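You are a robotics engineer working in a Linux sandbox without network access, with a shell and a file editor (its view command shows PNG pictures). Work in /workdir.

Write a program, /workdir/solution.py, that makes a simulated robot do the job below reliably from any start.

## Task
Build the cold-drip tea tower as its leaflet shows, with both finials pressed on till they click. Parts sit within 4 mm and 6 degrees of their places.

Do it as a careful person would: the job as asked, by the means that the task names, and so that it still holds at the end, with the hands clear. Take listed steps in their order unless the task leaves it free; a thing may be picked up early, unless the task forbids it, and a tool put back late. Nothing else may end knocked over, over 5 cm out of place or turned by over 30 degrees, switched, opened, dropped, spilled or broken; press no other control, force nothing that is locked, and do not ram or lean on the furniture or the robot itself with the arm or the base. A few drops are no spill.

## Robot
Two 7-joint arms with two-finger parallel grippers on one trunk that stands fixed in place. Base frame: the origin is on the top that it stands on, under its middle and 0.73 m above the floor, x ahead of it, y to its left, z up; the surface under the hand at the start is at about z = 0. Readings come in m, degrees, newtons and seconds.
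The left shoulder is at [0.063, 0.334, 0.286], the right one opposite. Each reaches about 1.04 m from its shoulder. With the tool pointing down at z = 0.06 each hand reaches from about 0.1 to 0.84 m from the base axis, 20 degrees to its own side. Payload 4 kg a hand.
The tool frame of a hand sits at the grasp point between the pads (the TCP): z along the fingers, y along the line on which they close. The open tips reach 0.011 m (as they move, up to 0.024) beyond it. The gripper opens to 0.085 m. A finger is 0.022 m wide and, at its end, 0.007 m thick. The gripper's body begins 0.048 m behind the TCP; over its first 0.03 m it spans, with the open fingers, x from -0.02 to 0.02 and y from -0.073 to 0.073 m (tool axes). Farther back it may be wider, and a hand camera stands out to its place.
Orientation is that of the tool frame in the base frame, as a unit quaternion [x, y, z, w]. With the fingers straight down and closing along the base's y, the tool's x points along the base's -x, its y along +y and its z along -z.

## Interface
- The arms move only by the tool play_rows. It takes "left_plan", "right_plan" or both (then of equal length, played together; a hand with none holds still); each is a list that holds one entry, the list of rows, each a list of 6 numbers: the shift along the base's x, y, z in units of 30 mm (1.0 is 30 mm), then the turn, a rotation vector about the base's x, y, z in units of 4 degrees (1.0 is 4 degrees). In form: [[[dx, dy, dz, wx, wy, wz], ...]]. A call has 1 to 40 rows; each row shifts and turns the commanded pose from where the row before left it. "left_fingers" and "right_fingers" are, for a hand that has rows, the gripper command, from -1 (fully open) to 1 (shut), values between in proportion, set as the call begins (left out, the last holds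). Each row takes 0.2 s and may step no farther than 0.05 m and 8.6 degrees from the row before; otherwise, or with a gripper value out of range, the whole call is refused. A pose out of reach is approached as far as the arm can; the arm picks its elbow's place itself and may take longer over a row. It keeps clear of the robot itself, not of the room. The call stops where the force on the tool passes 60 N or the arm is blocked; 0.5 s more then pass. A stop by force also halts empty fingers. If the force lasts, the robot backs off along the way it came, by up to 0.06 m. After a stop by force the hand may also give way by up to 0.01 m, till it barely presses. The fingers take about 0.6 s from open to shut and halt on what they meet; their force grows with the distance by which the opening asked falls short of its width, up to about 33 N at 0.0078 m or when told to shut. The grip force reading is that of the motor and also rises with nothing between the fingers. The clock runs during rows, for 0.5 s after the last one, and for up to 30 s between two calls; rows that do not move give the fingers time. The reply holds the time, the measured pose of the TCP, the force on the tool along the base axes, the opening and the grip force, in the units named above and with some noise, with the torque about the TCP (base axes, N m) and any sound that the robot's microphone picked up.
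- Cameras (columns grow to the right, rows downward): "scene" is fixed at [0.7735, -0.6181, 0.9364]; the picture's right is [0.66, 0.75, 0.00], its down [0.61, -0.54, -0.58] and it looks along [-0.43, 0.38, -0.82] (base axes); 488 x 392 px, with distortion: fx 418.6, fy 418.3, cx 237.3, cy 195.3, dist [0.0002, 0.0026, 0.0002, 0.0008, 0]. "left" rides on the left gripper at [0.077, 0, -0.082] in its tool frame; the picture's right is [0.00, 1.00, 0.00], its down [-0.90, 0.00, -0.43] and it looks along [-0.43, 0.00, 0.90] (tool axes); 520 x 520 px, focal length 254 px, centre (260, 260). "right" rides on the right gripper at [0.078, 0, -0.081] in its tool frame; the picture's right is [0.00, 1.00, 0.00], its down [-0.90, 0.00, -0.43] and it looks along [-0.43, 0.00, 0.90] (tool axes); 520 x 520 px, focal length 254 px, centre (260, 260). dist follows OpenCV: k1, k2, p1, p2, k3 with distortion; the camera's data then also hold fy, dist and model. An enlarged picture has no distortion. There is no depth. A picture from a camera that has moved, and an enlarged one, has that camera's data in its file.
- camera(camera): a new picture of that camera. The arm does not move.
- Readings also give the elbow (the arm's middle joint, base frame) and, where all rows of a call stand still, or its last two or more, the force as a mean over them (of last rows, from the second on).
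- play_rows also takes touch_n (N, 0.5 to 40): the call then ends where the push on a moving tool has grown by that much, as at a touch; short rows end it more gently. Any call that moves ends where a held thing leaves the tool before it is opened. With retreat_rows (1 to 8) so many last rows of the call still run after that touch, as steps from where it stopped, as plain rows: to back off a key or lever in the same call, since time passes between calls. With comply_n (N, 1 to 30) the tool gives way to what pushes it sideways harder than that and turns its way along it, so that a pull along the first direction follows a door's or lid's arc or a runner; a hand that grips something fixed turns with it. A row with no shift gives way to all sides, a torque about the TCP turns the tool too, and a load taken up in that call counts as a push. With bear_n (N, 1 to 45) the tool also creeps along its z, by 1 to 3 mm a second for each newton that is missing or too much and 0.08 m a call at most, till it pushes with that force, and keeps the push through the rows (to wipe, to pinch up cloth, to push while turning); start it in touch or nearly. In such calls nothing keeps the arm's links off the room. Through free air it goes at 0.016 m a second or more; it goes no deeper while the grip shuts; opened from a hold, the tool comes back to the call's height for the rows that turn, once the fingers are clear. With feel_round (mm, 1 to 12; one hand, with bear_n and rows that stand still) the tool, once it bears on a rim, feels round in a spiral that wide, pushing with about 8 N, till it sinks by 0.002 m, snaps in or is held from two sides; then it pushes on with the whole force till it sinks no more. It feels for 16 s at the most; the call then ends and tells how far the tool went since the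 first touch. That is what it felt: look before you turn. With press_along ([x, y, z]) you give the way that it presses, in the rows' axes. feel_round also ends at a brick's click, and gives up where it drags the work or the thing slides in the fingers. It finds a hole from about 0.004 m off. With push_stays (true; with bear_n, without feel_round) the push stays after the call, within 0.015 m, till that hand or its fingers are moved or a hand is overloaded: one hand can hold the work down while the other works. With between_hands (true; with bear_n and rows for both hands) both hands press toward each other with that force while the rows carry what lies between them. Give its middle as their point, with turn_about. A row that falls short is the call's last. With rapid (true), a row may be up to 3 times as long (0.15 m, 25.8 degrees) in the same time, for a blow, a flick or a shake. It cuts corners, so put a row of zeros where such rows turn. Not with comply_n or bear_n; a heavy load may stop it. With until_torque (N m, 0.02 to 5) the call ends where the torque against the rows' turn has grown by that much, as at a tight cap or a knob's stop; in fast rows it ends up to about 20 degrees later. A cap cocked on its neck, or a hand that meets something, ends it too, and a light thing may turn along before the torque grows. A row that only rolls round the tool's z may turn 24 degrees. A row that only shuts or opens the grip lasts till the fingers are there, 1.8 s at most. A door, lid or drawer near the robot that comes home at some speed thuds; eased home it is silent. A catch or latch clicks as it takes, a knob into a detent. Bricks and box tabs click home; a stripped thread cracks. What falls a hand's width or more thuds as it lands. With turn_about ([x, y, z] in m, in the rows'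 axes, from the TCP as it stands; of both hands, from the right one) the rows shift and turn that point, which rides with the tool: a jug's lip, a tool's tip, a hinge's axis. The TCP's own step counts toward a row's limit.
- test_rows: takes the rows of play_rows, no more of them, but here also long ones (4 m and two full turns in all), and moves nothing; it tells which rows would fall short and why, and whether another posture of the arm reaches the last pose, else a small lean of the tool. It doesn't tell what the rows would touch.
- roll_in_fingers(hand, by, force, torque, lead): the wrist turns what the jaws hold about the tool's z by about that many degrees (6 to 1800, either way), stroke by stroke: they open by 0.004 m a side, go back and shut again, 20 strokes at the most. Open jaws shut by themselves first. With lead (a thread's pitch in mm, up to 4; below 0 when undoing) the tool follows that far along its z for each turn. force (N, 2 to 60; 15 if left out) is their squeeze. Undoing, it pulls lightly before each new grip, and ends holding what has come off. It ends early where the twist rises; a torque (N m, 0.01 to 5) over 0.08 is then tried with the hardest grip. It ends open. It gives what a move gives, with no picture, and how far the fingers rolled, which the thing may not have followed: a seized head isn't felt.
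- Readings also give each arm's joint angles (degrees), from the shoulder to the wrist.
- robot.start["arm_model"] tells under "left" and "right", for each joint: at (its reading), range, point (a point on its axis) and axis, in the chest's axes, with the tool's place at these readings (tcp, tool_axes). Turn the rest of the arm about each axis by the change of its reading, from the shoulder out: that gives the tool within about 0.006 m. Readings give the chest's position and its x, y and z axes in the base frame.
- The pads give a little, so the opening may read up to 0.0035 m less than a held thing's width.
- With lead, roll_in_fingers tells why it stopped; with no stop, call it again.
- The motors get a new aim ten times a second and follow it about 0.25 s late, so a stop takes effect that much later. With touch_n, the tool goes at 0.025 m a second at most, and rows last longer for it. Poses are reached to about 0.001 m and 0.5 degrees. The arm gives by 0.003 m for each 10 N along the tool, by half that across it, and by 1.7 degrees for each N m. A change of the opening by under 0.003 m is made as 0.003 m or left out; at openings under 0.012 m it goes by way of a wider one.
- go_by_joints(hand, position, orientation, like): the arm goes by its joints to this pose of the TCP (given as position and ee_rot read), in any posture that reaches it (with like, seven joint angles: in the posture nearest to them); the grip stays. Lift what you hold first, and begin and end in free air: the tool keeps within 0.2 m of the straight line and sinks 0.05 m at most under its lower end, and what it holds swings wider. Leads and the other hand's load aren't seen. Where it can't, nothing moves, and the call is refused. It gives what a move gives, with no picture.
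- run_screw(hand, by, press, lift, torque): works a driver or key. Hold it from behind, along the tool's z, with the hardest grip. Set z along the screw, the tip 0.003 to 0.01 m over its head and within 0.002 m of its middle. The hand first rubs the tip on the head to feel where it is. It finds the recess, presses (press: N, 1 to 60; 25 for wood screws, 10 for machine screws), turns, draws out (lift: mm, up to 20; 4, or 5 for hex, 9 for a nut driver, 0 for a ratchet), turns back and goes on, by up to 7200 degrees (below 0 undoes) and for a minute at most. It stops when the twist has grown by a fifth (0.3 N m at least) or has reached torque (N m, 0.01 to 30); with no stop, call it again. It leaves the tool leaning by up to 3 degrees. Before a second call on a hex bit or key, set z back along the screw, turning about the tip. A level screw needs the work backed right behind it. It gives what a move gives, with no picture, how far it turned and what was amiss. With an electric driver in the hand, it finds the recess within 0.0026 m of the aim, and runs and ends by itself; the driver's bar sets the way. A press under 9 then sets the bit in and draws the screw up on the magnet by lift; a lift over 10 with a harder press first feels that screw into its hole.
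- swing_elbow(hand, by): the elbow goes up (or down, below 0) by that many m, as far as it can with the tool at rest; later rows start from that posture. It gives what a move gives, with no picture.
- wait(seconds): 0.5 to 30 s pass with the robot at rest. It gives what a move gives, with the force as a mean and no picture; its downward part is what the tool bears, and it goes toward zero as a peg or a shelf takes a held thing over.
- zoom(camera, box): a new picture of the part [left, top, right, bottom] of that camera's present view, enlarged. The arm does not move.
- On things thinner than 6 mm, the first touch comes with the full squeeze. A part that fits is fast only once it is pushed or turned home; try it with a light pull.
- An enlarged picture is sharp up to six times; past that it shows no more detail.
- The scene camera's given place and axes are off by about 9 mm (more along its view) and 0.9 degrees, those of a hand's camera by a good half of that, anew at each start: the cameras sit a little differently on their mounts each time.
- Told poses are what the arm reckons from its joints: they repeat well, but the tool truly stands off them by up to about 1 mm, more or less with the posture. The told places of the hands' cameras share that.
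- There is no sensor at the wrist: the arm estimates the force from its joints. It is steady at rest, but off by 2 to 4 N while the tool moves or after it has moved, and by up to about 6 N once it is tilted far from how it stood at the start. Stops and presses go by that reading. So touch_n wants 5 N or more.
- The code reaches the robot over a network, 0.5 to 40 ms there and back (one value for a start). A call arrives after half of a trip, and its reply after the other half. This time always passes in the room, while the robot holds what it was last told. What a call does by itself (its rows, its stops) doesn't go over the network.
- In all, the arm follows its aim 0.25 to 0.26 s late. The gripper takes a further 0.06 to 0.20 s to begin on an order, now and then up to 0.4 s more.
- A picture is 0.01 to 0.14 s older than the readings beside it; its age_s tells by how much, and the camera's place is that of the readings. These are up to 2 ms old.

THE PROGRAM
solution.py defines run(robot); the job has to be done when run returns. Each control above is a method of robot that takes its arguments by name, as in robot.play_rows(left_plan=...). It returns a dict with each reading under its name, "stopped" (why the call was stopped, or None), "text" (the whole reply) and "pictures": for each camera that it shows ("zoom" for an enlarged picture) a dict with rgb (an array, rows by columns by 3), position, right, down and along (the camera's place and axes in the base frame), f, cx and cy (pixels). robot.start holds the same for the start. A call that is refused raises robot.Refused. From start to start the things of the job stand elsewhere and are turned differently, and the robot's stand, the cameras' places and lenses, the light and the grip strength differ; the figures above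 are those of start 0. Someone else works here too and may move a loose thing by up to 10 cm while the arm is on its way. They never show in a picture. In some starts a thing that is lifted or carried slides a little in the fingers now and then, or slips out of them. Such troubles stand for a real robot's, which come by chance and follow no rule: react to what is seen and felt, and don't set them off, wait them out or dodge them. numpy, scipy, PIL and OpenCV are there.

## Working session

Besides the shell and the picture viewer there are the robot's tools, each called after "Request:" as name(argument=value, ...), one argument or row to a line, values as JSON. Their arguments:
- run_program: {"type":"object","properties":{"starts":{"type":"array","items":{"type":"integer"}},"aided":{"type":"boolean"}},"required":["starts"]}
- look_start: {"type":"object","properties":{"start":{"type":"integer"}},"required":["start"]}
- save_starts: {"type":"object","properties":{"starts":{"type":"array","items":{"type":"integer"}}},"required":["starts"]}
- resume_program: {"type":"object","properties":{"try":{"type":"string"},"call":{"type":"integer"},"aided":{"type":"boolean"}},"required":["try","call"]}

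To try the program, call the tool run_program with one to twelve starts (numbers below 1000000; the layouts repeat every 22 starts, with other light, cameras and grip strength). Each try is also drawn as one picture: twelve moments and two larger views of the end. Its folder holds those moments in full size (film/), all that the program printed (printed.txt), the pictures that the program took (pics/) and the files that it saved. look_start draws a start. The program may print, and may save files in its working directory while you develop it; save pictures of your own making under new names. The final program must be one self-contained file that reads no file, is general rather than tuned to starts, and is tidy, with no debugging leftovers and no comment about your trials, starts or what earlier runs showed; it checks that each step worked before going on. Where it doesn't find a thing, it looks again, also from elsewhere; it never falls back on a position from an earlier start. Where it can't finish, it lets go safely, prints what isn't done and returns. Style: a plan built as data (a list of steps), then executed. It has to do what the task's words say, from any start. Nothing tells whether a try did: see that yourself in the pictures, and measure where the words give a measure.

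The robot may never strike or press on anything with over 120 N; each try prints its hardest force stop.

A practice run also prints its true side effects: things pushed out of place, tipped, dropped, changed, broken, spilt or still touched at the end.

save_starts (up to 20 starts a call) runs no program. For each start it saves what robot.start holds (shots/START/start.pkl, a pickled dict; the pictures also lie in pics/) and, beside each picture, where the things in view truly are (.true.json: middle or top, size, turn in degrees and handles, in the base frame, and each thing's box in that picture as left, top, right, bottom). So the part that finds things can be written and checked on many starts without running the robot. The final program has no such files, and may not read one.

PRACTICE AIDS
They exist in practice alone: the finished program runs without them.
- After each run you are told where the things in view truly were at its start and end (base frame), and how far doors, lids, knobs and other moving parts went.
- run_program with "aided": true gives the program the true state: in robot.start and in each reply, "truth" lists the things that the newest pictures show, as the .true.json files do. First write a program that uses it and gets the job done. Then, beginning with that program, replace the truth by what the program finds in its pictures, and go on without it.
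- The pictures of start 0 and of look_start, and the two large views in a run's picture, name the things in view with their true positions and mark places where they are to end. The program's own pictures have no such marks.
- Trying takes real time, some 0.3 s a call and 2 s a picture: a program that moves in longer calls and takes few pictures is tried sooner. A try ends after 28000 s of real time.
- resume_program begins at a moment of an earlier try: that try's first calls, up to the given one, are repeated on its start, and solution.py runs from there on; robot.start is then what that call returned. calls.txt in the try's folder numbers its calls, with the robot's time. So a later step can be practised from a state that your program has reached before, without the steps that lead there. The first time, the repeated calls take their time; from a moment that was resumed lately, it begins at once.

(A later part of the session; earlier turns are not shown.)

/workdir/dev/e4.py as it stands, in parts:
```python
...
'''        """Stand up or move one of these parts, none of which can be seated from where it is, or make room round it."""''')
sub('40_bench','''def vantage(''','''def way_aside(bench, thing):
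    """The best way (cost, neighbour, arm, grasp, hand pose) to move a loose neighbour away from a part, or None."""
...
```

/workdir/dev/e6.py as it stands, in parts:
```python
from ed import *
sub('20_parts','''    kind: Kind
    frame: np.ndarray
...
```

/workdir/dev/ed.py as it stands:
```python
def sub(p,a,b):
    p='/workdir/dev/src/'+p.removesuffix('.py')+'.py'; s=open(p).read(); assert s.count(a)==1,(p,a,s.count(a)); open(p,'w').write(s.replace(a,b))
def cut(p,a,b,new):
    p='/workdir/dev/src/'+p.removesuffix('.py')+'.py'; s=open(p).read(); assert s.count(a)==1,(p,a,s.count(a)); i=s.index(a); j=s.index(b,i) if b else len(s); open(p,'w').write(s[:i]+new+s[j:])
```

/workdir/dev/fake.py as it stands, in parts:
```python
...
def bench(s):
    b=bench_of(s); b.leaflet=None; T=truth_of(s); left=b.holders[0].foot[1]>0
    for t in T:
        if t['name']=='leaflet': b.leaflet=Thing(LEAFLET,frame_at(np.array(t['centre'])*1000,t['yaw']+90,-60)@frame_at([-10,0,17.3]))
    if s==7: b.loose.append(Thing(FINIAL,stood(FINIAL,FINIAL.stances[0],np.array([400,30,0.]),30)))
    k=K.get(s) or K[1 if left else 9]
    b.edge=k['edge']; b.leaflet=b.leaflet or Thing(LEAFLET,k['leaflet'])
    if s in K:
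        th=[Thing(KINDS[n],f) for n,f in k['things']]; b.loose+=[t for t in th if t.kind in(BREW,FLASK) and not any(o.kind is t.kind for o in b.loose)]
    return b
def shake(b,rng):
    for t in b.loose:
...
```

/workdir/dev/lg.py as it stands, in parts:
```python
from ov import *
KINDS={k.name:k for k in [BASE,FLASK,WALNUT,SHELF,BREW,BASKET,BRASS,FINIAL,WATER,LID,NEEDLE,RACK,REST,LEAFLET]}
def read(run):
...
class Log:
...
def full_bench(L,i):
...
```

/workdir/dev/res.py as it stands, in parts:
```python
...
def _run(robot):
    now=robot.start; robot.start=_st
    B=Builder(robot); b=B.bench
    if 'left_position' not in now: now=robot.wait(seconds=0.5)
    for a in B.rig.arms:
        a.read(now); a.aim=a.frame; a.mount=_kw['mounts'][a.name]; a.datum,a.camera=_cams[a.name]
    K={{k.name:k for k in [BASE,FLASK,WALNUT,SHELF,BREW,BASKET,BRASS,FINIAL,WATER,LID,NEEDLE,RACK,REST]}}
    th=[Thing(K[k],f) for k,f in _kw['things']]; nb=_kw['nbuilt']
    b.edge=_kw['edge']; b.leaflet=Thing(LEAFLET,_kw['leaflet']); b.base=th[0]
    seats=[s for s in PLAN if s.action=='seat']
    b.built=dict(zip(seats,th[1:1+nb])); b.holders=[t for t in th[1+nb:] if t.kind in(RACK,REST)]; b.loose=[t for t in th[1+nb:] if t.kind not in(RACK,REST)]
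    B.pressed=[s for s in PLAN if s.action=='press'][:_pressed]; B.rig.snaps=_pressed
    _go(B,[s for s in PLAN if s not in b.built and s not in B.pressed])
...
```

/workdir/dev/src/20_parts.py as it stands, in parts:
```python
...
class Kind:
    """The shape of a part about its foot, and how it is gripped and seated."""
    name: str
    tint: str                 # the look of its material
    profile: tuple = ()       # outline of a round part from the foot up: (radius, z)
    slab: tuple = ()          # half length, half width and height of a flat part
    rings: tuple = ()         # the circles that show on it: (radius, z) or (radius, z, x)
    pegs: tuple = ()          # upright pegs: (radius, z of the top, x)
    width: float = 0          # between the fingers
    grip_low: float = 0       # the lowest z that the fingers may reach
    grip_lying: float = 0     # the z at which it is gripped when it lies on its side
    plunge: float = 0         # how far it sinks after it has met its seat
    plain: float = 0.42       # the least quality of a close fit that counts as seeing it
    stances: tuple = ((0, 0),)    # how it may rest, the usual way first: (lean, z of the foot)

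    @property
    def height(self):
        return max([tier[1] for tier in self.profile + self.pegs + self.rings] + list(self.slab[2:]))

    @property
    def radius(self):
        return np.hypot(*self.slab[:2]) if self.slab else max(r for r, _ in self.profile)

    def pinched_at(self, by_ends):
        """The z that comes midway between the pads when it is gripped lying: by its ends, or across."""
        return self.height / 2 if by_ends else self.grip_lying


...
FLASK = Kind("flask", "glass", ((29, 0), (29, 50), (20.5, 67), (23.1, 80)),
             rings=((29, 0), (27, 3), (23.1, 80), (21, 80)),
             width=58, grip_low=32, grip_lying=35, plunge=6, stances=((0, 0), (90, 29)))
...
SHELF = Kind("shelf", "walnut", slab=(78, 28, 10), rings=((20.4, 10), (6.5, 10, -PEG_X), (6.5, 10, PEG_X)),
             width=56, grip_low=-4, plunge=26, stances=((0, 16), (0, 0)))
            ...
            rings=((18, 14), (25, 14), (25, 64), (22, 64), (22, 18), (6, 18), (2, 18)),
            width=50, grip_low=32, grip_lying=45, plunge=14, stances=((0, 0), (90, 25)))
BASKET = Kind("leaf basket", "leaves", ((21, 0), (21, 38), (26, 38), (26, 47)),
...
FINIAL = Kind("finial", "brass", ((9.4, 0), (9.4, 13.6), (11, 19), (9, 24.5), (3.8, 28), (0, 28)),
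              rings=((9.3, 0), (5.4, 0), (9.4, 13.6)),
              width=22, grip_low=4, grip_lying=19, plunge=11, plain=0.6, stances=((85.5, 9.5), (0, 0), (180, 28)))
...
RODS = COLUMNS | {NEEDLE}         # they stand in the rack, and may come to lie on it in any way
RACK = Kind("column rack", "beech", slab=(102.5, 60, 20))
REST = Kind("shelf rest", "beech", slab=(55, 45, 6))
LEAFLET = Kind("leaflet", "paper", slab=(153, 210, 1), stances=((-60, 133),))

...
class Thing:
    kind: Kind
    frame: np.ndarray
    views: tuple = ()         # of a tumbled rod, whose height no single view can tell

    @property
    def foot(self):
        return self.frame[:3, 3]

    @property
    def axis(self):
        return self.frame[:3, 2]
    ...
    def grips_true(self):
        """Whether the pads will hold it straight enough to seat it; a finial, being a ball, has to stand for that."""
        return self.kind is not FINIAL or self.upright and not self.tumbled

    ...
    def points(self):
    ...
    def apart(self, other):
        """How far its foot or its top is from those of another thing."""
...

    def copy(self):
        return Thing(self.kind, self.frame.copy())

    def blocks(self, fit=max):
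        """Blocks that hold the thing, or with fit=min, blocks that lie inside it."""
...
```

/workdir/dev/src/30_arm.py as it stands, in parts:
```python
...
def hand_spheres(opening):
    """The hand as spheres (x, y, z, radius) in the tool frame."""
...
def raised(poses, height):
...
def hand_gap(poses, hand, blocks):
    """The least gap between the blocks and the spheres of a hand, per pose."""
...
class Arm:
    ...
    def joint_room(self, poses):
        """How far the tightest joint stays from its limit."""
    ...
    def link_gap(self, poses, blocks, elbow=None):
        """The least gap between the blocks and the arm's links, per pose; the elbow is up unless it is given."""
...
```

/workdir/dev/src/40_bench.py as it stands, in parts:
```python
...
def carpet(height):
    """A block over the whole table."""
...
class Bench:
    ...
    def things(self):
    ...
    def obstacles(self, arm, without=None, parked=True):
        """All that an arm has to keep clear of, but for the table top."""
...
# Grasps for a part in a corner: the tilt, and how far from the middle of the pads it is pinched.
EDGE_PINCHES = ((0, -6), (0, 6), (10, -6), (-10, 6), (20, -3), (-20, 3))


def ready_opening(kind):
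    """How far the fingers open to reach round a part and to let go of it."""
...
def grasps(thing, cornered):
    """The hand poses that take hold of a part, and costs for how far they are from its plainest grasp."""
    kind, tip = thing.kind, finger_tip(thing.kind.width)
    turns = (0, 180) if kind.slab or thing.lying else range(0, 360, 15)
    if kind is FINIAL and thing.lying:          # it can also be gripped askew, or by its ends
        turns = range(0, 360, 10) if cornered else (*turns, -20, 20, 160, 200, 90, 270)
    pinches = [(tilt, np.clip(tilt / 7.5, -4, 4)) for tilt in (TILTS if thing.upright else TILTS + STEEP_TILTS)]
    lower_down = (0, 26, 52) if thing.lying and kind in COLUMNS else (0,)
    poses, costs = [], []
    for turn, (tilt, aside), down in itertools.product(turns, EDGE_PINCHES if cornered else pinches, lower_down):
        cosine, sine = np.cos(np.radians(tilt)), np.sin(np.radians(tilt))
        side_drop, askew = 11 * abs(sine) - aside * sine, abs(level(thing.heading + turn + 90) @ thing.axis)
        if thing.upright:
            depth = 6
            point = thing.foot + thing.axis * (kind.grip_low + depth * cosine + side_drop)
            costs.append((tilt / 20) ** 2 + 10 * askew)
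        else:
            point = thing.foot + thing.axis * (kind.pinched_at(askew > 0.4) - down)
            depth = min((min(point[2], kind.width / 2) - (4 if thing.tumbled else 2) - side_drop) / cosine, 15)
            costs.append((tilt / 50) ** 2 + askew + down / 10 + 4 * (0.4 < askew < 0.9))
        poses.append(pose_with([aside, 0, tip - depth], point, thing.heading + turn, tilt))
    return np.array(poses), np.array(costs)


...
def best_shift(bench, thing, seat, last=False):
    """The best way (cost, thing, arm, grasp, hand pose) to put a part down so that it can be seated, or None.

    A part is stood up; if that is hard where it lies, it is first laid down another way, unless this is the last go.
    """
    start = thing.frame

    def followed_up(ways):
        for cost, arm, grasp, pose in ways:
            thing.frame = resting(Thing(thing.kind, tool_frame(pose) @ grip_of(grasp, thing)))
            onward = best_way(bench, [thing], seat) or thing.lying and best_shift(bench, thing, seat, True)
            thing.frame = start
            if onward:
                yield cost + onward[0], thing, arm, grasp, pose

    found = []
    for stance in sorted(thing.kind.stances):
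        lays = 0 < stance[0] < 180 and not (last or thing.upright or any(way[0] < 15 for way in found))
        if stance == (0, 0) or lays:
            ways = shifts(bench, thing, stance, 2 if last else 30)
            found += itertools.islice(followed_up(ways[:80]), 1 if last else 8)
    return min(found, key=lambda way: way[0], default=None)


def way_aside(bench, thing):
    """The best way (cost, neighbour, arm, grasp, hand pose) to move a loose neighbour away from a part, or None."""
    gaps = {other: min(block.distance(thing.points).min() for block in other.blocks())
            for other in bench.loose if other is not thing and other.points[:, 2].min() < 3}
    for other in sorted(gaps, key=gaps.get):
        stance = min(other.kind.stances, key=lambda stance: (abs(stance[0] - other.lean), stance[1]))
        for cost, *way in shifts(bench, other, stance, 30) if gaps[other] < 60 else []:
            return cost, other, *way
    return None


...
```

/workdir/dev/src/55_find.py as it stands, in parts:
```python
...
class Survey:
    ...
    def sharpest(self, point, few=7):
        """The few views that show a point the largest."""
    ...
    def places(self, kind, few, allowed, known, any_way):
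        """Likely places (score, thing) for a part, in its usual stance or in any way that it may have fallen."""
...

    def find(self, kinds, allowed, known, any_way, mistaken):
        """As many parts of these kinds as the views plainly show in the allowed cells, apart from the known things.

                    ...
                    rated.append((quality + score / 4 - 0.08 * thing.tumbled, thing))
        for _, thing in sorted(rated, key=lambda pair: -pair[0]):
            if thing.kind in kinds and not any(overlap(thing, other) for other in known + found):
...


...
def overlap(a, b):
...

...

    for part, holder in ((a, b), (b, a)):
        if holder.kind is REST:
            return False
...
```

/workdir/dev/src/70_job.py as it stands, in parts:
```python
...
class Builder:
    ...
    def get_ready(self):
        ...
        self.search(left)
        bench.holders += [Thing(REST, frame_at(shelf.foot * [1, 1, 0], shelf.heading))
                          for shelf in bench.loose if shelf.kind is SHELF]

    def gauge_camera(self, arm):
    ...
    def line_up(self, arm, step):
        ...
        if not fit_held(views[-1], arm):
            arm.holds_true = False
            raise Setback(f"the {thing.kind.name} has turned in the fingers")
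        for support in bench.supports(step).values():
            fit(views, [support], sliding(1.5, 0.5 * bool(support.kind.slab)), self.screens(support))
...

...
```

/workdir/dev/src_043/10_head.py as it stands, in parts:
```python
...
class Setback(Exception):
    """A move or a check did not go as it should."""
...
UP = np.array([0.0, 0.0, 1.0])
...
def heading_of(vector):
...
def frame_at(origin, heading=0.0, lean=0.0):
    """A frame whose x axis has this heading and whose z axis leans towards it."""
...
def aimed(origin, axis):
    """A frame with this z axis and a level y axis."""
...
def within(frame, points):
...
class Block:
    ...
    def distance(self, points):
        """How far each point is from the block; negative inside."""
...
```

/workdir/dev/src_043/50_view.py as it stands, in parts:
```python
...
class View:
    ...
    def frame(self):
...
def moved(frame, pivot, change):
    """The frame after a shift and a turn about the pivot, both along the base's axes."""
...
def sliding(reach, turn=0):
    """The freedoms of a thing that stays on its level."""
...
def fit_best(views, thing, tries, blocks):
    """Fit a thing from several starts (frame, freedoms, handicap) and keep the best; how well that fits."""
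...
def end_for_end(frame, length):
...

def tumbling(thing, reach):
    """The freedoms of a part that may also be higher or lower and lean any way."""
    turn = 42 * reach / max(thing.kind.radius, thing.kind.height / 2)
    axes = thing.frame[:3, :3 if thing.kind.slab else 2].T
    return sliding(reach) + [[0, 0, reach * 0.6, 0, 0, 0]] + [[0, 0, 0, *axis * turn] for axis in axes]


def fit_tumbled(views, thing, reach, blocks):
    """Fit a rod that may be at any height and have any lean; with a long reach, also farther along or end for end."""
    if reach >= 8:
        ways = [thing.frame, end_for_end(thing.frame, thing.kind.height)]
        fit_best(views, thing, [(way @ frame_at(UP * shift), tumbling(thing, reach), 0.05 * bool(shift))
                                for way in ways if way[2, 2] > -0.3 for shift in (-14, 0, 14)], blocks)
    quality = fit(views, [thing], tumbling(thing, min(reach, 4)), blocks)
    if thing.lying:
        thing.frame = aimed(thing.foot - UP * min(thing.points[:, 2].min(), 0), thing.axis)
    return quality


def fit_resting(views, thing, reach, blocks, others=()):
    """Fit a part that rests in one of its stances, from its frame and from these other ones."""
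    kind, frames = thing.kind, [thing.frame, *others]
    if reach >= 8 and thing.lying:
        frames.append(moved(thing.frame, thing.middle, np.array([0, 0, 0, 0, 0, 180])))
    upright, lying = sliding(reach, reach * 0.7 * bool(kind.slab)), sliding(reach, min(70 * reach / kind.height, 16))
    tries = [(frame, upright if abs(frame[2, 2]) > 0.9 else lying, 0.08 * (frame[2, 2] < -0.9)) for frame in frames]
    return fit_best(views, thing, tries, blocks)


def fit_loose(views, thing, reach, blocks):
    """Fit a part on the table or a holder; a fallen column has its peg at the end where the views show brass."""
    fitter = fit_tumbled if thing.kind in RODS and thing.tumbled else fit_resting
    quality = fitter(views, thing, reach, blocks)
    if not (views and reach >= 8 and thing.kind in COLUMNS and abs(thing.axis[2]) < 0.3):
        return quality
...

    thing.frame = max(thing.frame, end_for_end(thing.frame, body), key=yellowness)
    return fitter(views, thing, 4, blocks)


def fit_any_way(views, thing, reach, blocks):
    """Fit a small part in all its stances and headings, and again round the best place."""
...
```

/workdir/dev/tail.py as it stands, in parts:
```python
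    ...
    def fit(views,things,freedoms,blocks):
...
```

View /workdir/dev/a.png

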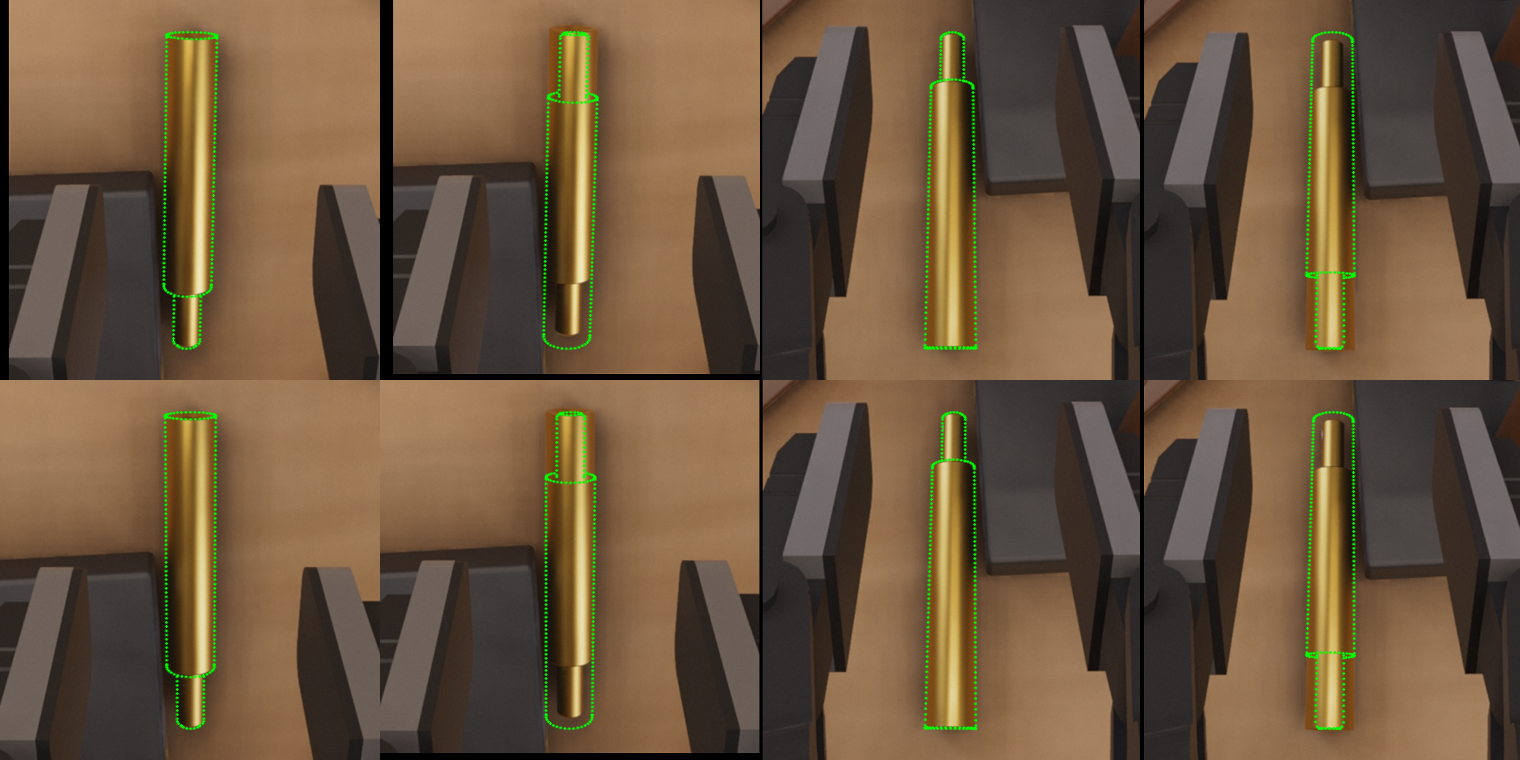

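```bash
cd /workdir/dev; cat > e7.py <<'EOF'
from ed import *
P='20_parts'
sub(P,'plunge=14, stances=((0, 0), (90, 25)))','plunge=14, stances=((0, 0), (90, 25), (59.5, 15)))')
sub(P,'''REST = Kind("shelf rest", "beech", slab=(55, 45, 6))
''','''REST = Kind("shelf rest", "beech", slab=(55, 32, 6))       # as much of it as is under one shelf
RAIL = Kind("rest rail", "beech", slab=(4, 32, 16))
REST_PARTS = ((REST, 0), (RAIL, -42), (RAIL, 42))
''')
sub(P,'''# of a tumbled rod, whose height no single view can tell''','''# of a tumbled part, whose height no single view can tell''')
cut(P,'''        """Whether the pads will hold it straight enough''','''    @property
    def heading''','''        """Whether the pads will hold it straight enough to seat it; a shelf or a finial has to rest level for that."""
        return self.kind not in (SHELF, FINIAL) or self.upright and not self.tumbled

''')
B='40_bench'
sub(B,'lays = 0 < stance[0] < 180 and','lays = 80 < stance[0] < 180 and')
sub(B,'''(20, -3), (-20, 3))
''','''(20, -3), (-20, 3))
SHELF_PINCHES = tuple(itertools.product((0, -15, 15), (-62, -45, -25, 25, 45, 62)))
''')
sub(B,'''    lower_down = (0, 26''','''    if cornered:
        pinches = SHELF_PINCHES if kind.slab else EDGE_PINCHES
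    lower_down = (0, 26''')
sub(B,'EDGE_PINCHES if cornered else pinches, lower_down','pinches, lower_down')
V='50_view'
cut(V,'def tumbling(thing, reach):','def fit_resting(','''def tumbling(thing, reach):
    """The freedoms of a part that may also be higher or lower and lean any way."""
    kind = thing.kind
    arms = (kind.slab[1], kind.radius, kind.radius) if kind.slab else [max(kind.radius, kind.height / 2)] * 2
    turns = [[0, 0, 0, *axis * 42 * reach / arm] for axis, arm in zip(thing.frame[:3, :3].T, arms)]
    return sliding(reach) + [[0, 0, reach * 0.6, 0, 0, 0]] + turns


def fit_tumbled(views, thing, reach, blocks):
    """Fit a part at any height and with any lean; a rod, with a long reach, also farther along or end for end."""
    if reach >= 8 and thing.kind in RODS:
        ways = [thing.frame, end_for_end(thing.frame, thing.kind.height)]
        fit_best(views, thing, [(way @ frame_at(UP * shift), tumbling(thing, reach), 0.05 * bool(shift))
                                for way in ways if way[2, 2] > -0.3 for shift in (-14, 0, 14)], blocks)
    quality = fit(views, [thing], tumbling(thing, min(reach, 4)), blocks)
    if thing.lying and not thing.kind.slab:
        thing.frame = aimed(thing.foot - UP * min(thing.points[:, 2].min(), 0), thing.axis)
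    return quality


def fit_propped(views, thing, props, blocks):
    """Fit a part that leans or lies on one of these things, starting from several tilts."""
    solids = [carpet(0)] + [block for prop in props for block in prop.blocks()]
    turns, tries = np.array(tumbling(thing, 13))[3:5], []
    for shares in itertools.product((0,) if thing.lying else (-1, 0, 1), (-1, 0, 1)):
        tilted = Thing(thing.kind, moved(thing.frame, thing.middle, shares @ turns))
        lifts = np.arange(-30, 42, 2)[:, None, None] * UP
        free = np.min([block.distance(tilted.points + lifts) for block in solids], axis=(0, 2)) > -2
        tries.append((frame_at(lifts[free.argmax(), 0]) @ tilted.frame, tumbling(tilted, 8), 0))
    fit_best(views, thing, tries, blocks)
    return fit_tumbled(views, thing, 3, blocks)


''')
sub(V,'fitter = fit_tumbled if thing.kind in RODS and thing.tumbled else fit_resting','fitter = fit_tumbled if thing.views or thing.kind in RODS and thing.tumbled else fit_resting')
sub(V,'''    thing.frame = max(thing.frame, end_for_end(thing.frame, body), key=yellowness)
    return fitter(views, thing, 4, blocks)
''','''    frame = max(thing.frame, end_for_end(thing.frame, body), key=yellowness)
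    fit_best(views, thing, [(way @ frame_at([0, aside, 0]), sliding(2.5, 2), 0)     # glints pass for its edges
                            for way in (frame, end_for_end(frame, thing.kind.height)) for aside in (-4, 0, 4)], blocks)
    return fitter(views, thing, 2, blocks)
''')
F='55_find'
cut(F,'''    def find(self, kinds''','''        for _, thing in sorted(rated''','''    def fits(self, kind, few, allowed, known, any_way):
        """The likely places of a part, fitted to the views (quality, score, thing); the best ones also propped up."""
        reach, fits = np.clip(0.6 * kind.radius, 8, 16), []
        for score, thing in self.places(kind, few, allowed, known, any_way):
            fits.append((fit_loose(self.sharpest(thing.middle), thing, reach, self.screens), score, thing))
        for _, score, thing in sorted(fits, key=lambda each: -each[0] - each[1])[:few - 1]:
            props = [other for other in known if other.gap_to(thing) < 10]
            if any_way and props and kind not in RODS:
                thing = thing.copy()
                fits.append((fit_propped(self.sharpest(thing.middle), thing, props, self.screens), score, thing))
        return fits

    def find(self, kinds, allowed, known, any_way, mistaken):
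        """As many parts of these kinds as the views plainly show in the allowed cells, apart from the known things.

        A place counts for less each time that it has already proved mistaken.
        """
        rated, kinds, found = [], list(kinds), []
        for kind in dict.fromkeys(kinds):
            for quality, score, thing in self.fits(kind, kinds.count(kind) + 3, allowed, known, any_way):
                quality -= 0.1 * sum(old.kind is kind and thing.apart(old) < 10 for old in mistaken)
                if quality > 0.3:
                    thing.views = tuple(self.sharpest(thing.middle, 4)) if thing.tumbled else ()
                    rated.append((quality + score / 4 - 0.08 * thing.tumbled, thing))
''')
sub(F,'if holder.kind is REST:','if holder.kind in (REST, RAIL):')
sub(P,'''    def copy(self):''','''    def gap_to(self, other):
        return min(block.distance(other.points).min() for block in self.blocks())

    def copy(self):''')
sub(B,'''    gaps = {other: min(block.distance(thing.points).min() for block in other.blocks())
            for other in bench.loose if other is not thing and other.points[:, 2].min() < 3}
''','''    gaps = {other: other.gap_to(thing) for other in bench.loose if other is not thing and other.points[:, 2].min() < 3}
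''')
J='70_job'
sub(J,'''        bench.holders += [Thing(REST, frame_at(shelf.foot * [1, 1, 0], shelf.heading))
                          for shelf in bench.loose if shelf.kind is SHELF]
''','''        bench.holders += [Thing(kind, shelf.frame @ frame_at([x, 0, -shelf.foot[2]])) for kind, x in REST_PARTS
                          for shelf in bench.loose if shelf.kind is SHELF and shelf.foot[2] > 0 and not shelf.tumbled]
''')
sub(J,'''            arm.holds_true = False
            raise Setback(f"the {thing.kind.name} has turned''','''            arm.holds_true = False
            arm.barred += [arm.source] * (thing.kind is SHELF)
            raise Setback(f"the {thing.kind.name} has turned''')
EOF
python e7.py; sed -i 's/RACK,REST,LEAFLET\]/RACK,REST,RAIL,LEAFLET]/; s/in(RACK,REST)/in(RACK,REST,RAIL)/g' lg.py; sed -i 's/NEEDLE,RACK,REST\]/NEEDLE,RACK,REST,RAIL]/; s/in(RACK,REST)/in(RACK,REST,RAIL)/g' res.py
grep -n "REST" fake.py rec.py tail.py | head
cat >> lg.py <<'EOF'
EOF
python - <<'EOF'
s=open('/workdir/dev/lg.py').read()
s=s.replace("""    return b
def marks""","""    if not any(t.kind is RAIL for t in b.holders): b.holders+=[Thing(RAIL,t.frame@frame_at([x,0,0])) for t in b.holders if t.kind is REST for x in(-42,42)]
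    return b
def marks""")
open('/workdir/dev/lg.py','w').write(s)
EOF
timeout 280 python t38.py '045_start310' 537 | tail -12; timeout 100 python t38.py '045_start317' 1719 | tail; timeout 100 python t38.py '045_start314' 1646 | tail -12;  timeout 100 python t38.py '045_start321' 956 | tail -7
```

```text
   cand brew glass [ 132. -112.   32.] -> [ 135. -113.   32.] 0 0 q 0.31
   cand brew glass [ 100. -132.   32.] -> [ 111. -125.   32.] 0 0 q 0.26
   cand brew glass [ 124. -116.   25.] -> [ 132. -116.   25.] -158 90 q 0.31
   cand brew glass [-120.  -64.   25.] -> [-132.  -71.   25.] 177 90 q 0.36
   cand brew glass [-120. -152.   25.] -> [-124. -147.   25.] 68 90 q 0.36
   cand brew glass [ 160. -104.   25.] -> [ 144. -112.   25.] -167 90 q 0.25
   cand brew glass [ 132. -116.   31.] -> [ 129. -116.   31.] -157 60 q 0.45
   cand brew glass [-112.  -72.   31.] -> [-118.  -87.   31.] -111 60 q 0.37
   cand brew glass [-112. -152.   31.] -> [-120. -147.   31.] -97 60 q 0.36
   cand brew glass [  96. -128.   31.] -> [  81. -139.   31.] -165 59 q 0.25
start310 537 brew glass    tilt 59 | q 0.45 [1.5 0.3 0.2] lean 60  6.5s
   cand shelf [ 428. -308.   21.] -> [ 427. -307.   21.] 0 0 q 0.49
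   cand shelf [ 344. -308.   21.] -> [ 341. -305.   21.] 0 0 q 0.25
   cand shelf [ 392. -340.   21.] -> [ 387. -355.   21.] 0 0 q 0.20
   cand shelf [ 472. -336.   21.] -> [ 462. -353.   21.] 0 0 q 0.22
   cand shelf [ 424. -312.    5.] -> [ 429. -309.    5.] 0 0 q 0.43
   cand shelf [ 468. -316.    5.] -> [ 476. -310.    5.] 0 0 q 0.25
   cand shelf [ 516. -312.    5.] -> [ 511. -311.    5.] 0 0 q 0.25
   cand shelf [ 392. -344.    5.] -> [ 391. -358.    5.] 0 0 q 0.21
start317 1719 shelf         tilt 22 | q 0.62 [-0.2  0.1  0.6] lean 17 T 11.9s
   cand water glass [312.  -8.  44.] -> [318.   7.  44.] 0 0 q 0.25
   cand water glass [332.  32.  44.] -> [335.  49.  44.] 0 0 q 0.24
   cand water glass [320.   8.  29.] -> [319.  11.  29.] 73 90 q 0.31
   cand water glass [-128.  -72.   29.] -> [-145.  -59.   29.] -14 90 q 0.34
   cand water glass [ -96. -144.   29.] -> [ -91. -130.   29.] 179 90 q 0.32
   cand water glass [-84. -68.  29.] -> [-98. -61.  29.] 9 90 q 0.33
start314 1646 water glass   tilt 71 | q 0.51 [ 1.1 -0.9  0.1] lean 71 T 6.2s
   cand shelf [472.  12.  21.] -> [463.  26.  21.] 0 0 q 0.24
   cand shelf [600.  24.  21.] -> [601.  22.  21.] 0 0 q 0.28
   cand shelf [524.  -4.   5.] -> [520.  -4.   5.] 0 0 q 0.40
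   cand shelf [480. -16.   5.] -> [488. -13.   5.] 0 0 q 0.28
   cand shelf [568.   8.   5.] -> [568.   8.   5.] 0 0 q 0.00
   cand shelf [448.  12.   5.] -> [448.  25.   5.] 0 0 q 0.27
start321 956 shelf         tilt 8 | q 0.73 [-0.4 -0.5 -1. ] lean 8 T 11.1s
```

```bash
cd /workdir/dev; cat > t77.py <<'EOF'
from lg import *
L=Log('045_start312'); b=full_bench(L,marks(L,'shift')[0]); th=next(t for t in b.loose if t.kind is FLASK); print(th.middle,th.axis,b.edge[:3,3],heading_of(b.edge[:3,0]),within(b.edge,th.middle))
for arm in b.arms:
  for c in (False,True):
    poses,odd=grasps(th,c); ob=b.obstacles(arm,th); hand=hand_spheres(ready_opening(FLASK))
    for p in poses:
        col=np.array([raised(p,h) for h in (0,25,50)])
        room=arm.joint_room(col).min()
        if room>-10:
            hg=[hand_gap(col,hand,[k]).min() for k in ob]; lg=[arm.link_gap(col,[k]).min() for k in ob]
            print(arm.name,c,p.round(),'room %.0f'%room,'hand %.0f'%min(hg),np.argmin(hg),'link %.0f'%min(lg),np.argmin(lg))
print([(i,k.frame[:3,3].round().tolist()) for i,k in enumerate(ob[:14])])
EOF
python t77.py | head -50
```

```text
[-11.08 148.75  29.  ] [0.13 0.99 0.  ] [263.97 273.35   0.  ] -43.99999999999999 [-111.3  -280.69   29.  ]
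left False [-12. 145.  34. 263.  15.] room 3 hand -18 2 link -5 3
left False [-12. 145.  35. 263.  30.] room 16 hand -53 3 link -72 3
left False [-12. 145.  34. 263.  22.] room 9 hand -29 3 link -41 3
left False [-12. 144.  35. 263.  38.] room 23 hand -69 3 link -46 3
left False [-12. 144.  35. 263.  44.] room 27 hand -62 3 link -34 3
left True [-13. 137.  32. 263.  10.] room -0 hand -18 2 link 15 3
left True [-12. 139.  32. 263.  20.] room 8 hand -29 2 link -36 3
right False [-12. 144.  33.  83.   0.] room 25 hand -12 11 link 21 3
right False [-12. 145.  34.  83. -15.] room 1 hand -6 11 link -22 3
right False [-12. 143.  34.  83.  15.] room 47 hand -18 11 link -24 12
right False [-12. 145.  35.  83. -30.] room -5 hand -53 3 link -73 3
right False [-12. 143.  35.  83.  30.] room 25 hand -68 5 link -93 5
right False [-12. 143.  34.  83.  22.] room 36 hand -38 12 link -59 12
right False [-12. 143.  35.  83.  38.] room 12 hand -82 5 link -113 5
right False [-12. 144.  35.  83.  44.] room 3 hand -82 5 link -102 5
right False [-12. 144.  33. 263.   0.] room -4 hand -12 11 link 21 3
right False [-12. 143.  34. 263. -15.] room -9 hand -18 11 link -24 12
right False [-12. 145.  34. 263.  15.] room 1 hand -18 2 link -22 3
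right False [-12. 145.  35. 263.  30.] room 1 hand -53 3 link -73 3
right False [-12. 144.  35. 263. -42.] room -10 hand -81 5 link -108 5
right False [-12. 145.  34. 263.  22.] room -4 hand -29 3 link -49 3
right False [-12. 144.  35. 263.  38.] room -3 hand -69 3 link -39 3
right False [-12. 144.  35. 263.  44.] room -4 hand -62 3 link -39 3
right False [-12. 145.  35. 263. -50.] room -9 hand -80 5 link -106 5
right True [-11. 150.  33.  83.   0.] room 26 hand -16 11 link 22 3
right True [-12. 138.  33.  83.   0.] room 25 hand -8 11 link 19 3
right True [-11. 150.  32.  83.  10.] room 42 hand -20 11 link -6 12
right True [-13. 137.  32.  83. -10.] room 8 hand -4 11 link -6 3
right True [-11. 148.  32.  83.  20.] room 39 hand -34 12 link -54 12
right True [-12. 139.  32.  83. -20.] room -5 hand -24 3 link -51 3
right True [-12. 138.  33. 263.   0.] room -4 hand -8 11 link 19 3
right True [-11. 150.  33. 263.   0.] room -4 hand -16 11 link 22 3
right True [-13. 137.  32. 263.  10.] room 4 hand -18 2 link -6 3
right True [-11. 150.  32. 263. -10.] room -8 hand -20 11 link -6 12
right True [-12. 139.  32. 263.  20.] room -5 hand -29 2 link -51 3
right True [-11. 148.  32. 263. -20.] room -9 hand -34 12 link -54 12
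[(0, [0.0, 0.0, 30.0]), (1, [0.0, 0.0, 75.0]), (2, [-25.0, 0.0, 108.0]), (3, [-115.0, 0.0, 550.0]), (4, [60.0, 330.0, 168.0]), (5, [60.0, 330.0, 263.0]), (6, [60.0, -330.0, 168.0]), (7, [60.0, -330.0, 263.0]), (8, [322.0, -548.0, 126.0]), (9, [259.0, -594.0, 123.0]), (10, [-441.0, -457.0, 500.0]), (11, [-754.0, 659.0, 40.0]), (12, [96.0, 344.0, 523.0]), (13, [292.0, 419.0, 723.0])]
```

```bash
cd /workdir/dev; ls; ls src; wc -l src/*; cat mk.sh; cat fk.sh
```

```text
R.pkl
a.png
b.png
ba.py
base38a.txt
cal.py
cal0.pkl
cal2.py
cal3.py
cal4.py
cal5.py
cal6.py
cal_cache.py
cock_tail.py
dims.py
drop2_tail.py
drop3_tail.py
drop_set.py
drop_tail.py
e1.py
e2.py
e3.py
e4.py
e5.py
e6.py
e7.py
e8.py
e9.py
ed.py
elev.py
ev.py
fake.py
fin.pkl
fin_set.py
fits.py
fk.sh
fk1.txt
h285.py
held.pkl
held.py
held_res.pkl
held_set.py
hough.py
kin0.py
lay.pkl
layouts.py
lg.py
lib0.py
lib1.py
m2.py
mk.sh
mont.py
mont0.png
mont1.png
mounts.pkl
new38a.txt
np1.pkl
np2.pkl
o1.txt
o2.txt
off_tail.py
ortho.py
ortho2.py
ov.py
plan.py
q_024.pkl
q_029.pkl
rec.py
res.py
routes.pkl
src
src_022
src_024
src_026
src_027
src_032
src_036
src_037
src_043
survey_tail.py
t1.py
t10.py
t11.py
t12.py
t13.py
t14.py
t15.py
t16.py
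t17.py
t18.py
t19.py
t2.py
t20.py
t21.py
t22.py
t23.py
t24.py
t25.py
t26.py
t27.py
t28.py
t29.py
t3.py
t30.py
t31.py
t32.py
t33.py
t34.py
t35.py
t36.py
t37.py
t38.py
t39.py
t4.py
t40.py
t41.py
t42.py
t43.py
t44.py
t45.py
t46.py
t47.py
t48.py
t49.py
t5.py
t50.py
t51.py
t52.py
t53.py
t54.py
t55.py
t56.py
t57.py
t58.py
t59.py
t6.py
t60.py
t61.py
t62.py
t63.py
t64.py
t65.py
t66.py
t7.py
t70.py
t71.py
t72.py
t73.py
t74.py
t75.py
t76.py
t77.py
t8.py
t9.py
tail.py
tile.py
tr.py
truth.txt
10_head.py
20_parts.py
30_arm.py
40_bench.py
50_view.py
55_find.py
60_rig.py
70_job.py
   148 src/10_head.py
   203 src/20_parts.py
   286 src/30_arm.py
   396 src/40_bench.py
   367 src/50_view.py
   218 src/55_find.py
    69 src/60_rig.py
   548 src/70_job.py
  2235 total
#!/bin/bash
cd /workdir; cat dev/src/[1-7]*.py > solution.py; [ "$1" = final ] || cat dev/rec.py dev/tail.py >> solution.py; python -c "import ast;ast.parse(open('solution.py').read())"; wc -l solution.py
#!/bin/bash
# fk.sh from to
export OMP_NUM_THREADS=1 OPENBLAS_NUM_THREADS=1; cd /workdir/dev
timeout ${T:-570} python fake.py $(seq $1 2 $2) > o1.txt 2>&1 &  timeout ${T:-570} python fake.py $(seq $(($1+1)) 2 $2) > o2.txt 2>&1; wait
cat o1.txt o2.txt | uniq | sed "s/panel 6: seat the//; s/'fin://g; s/'//g" | cut -c1-150 | awk '/^[0-9]+ ok/{n++; if(p)print; p=0; next}{print; p=($0 !~ /^[0-9]+ LEFT/)}END{print n" ok"}'
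```

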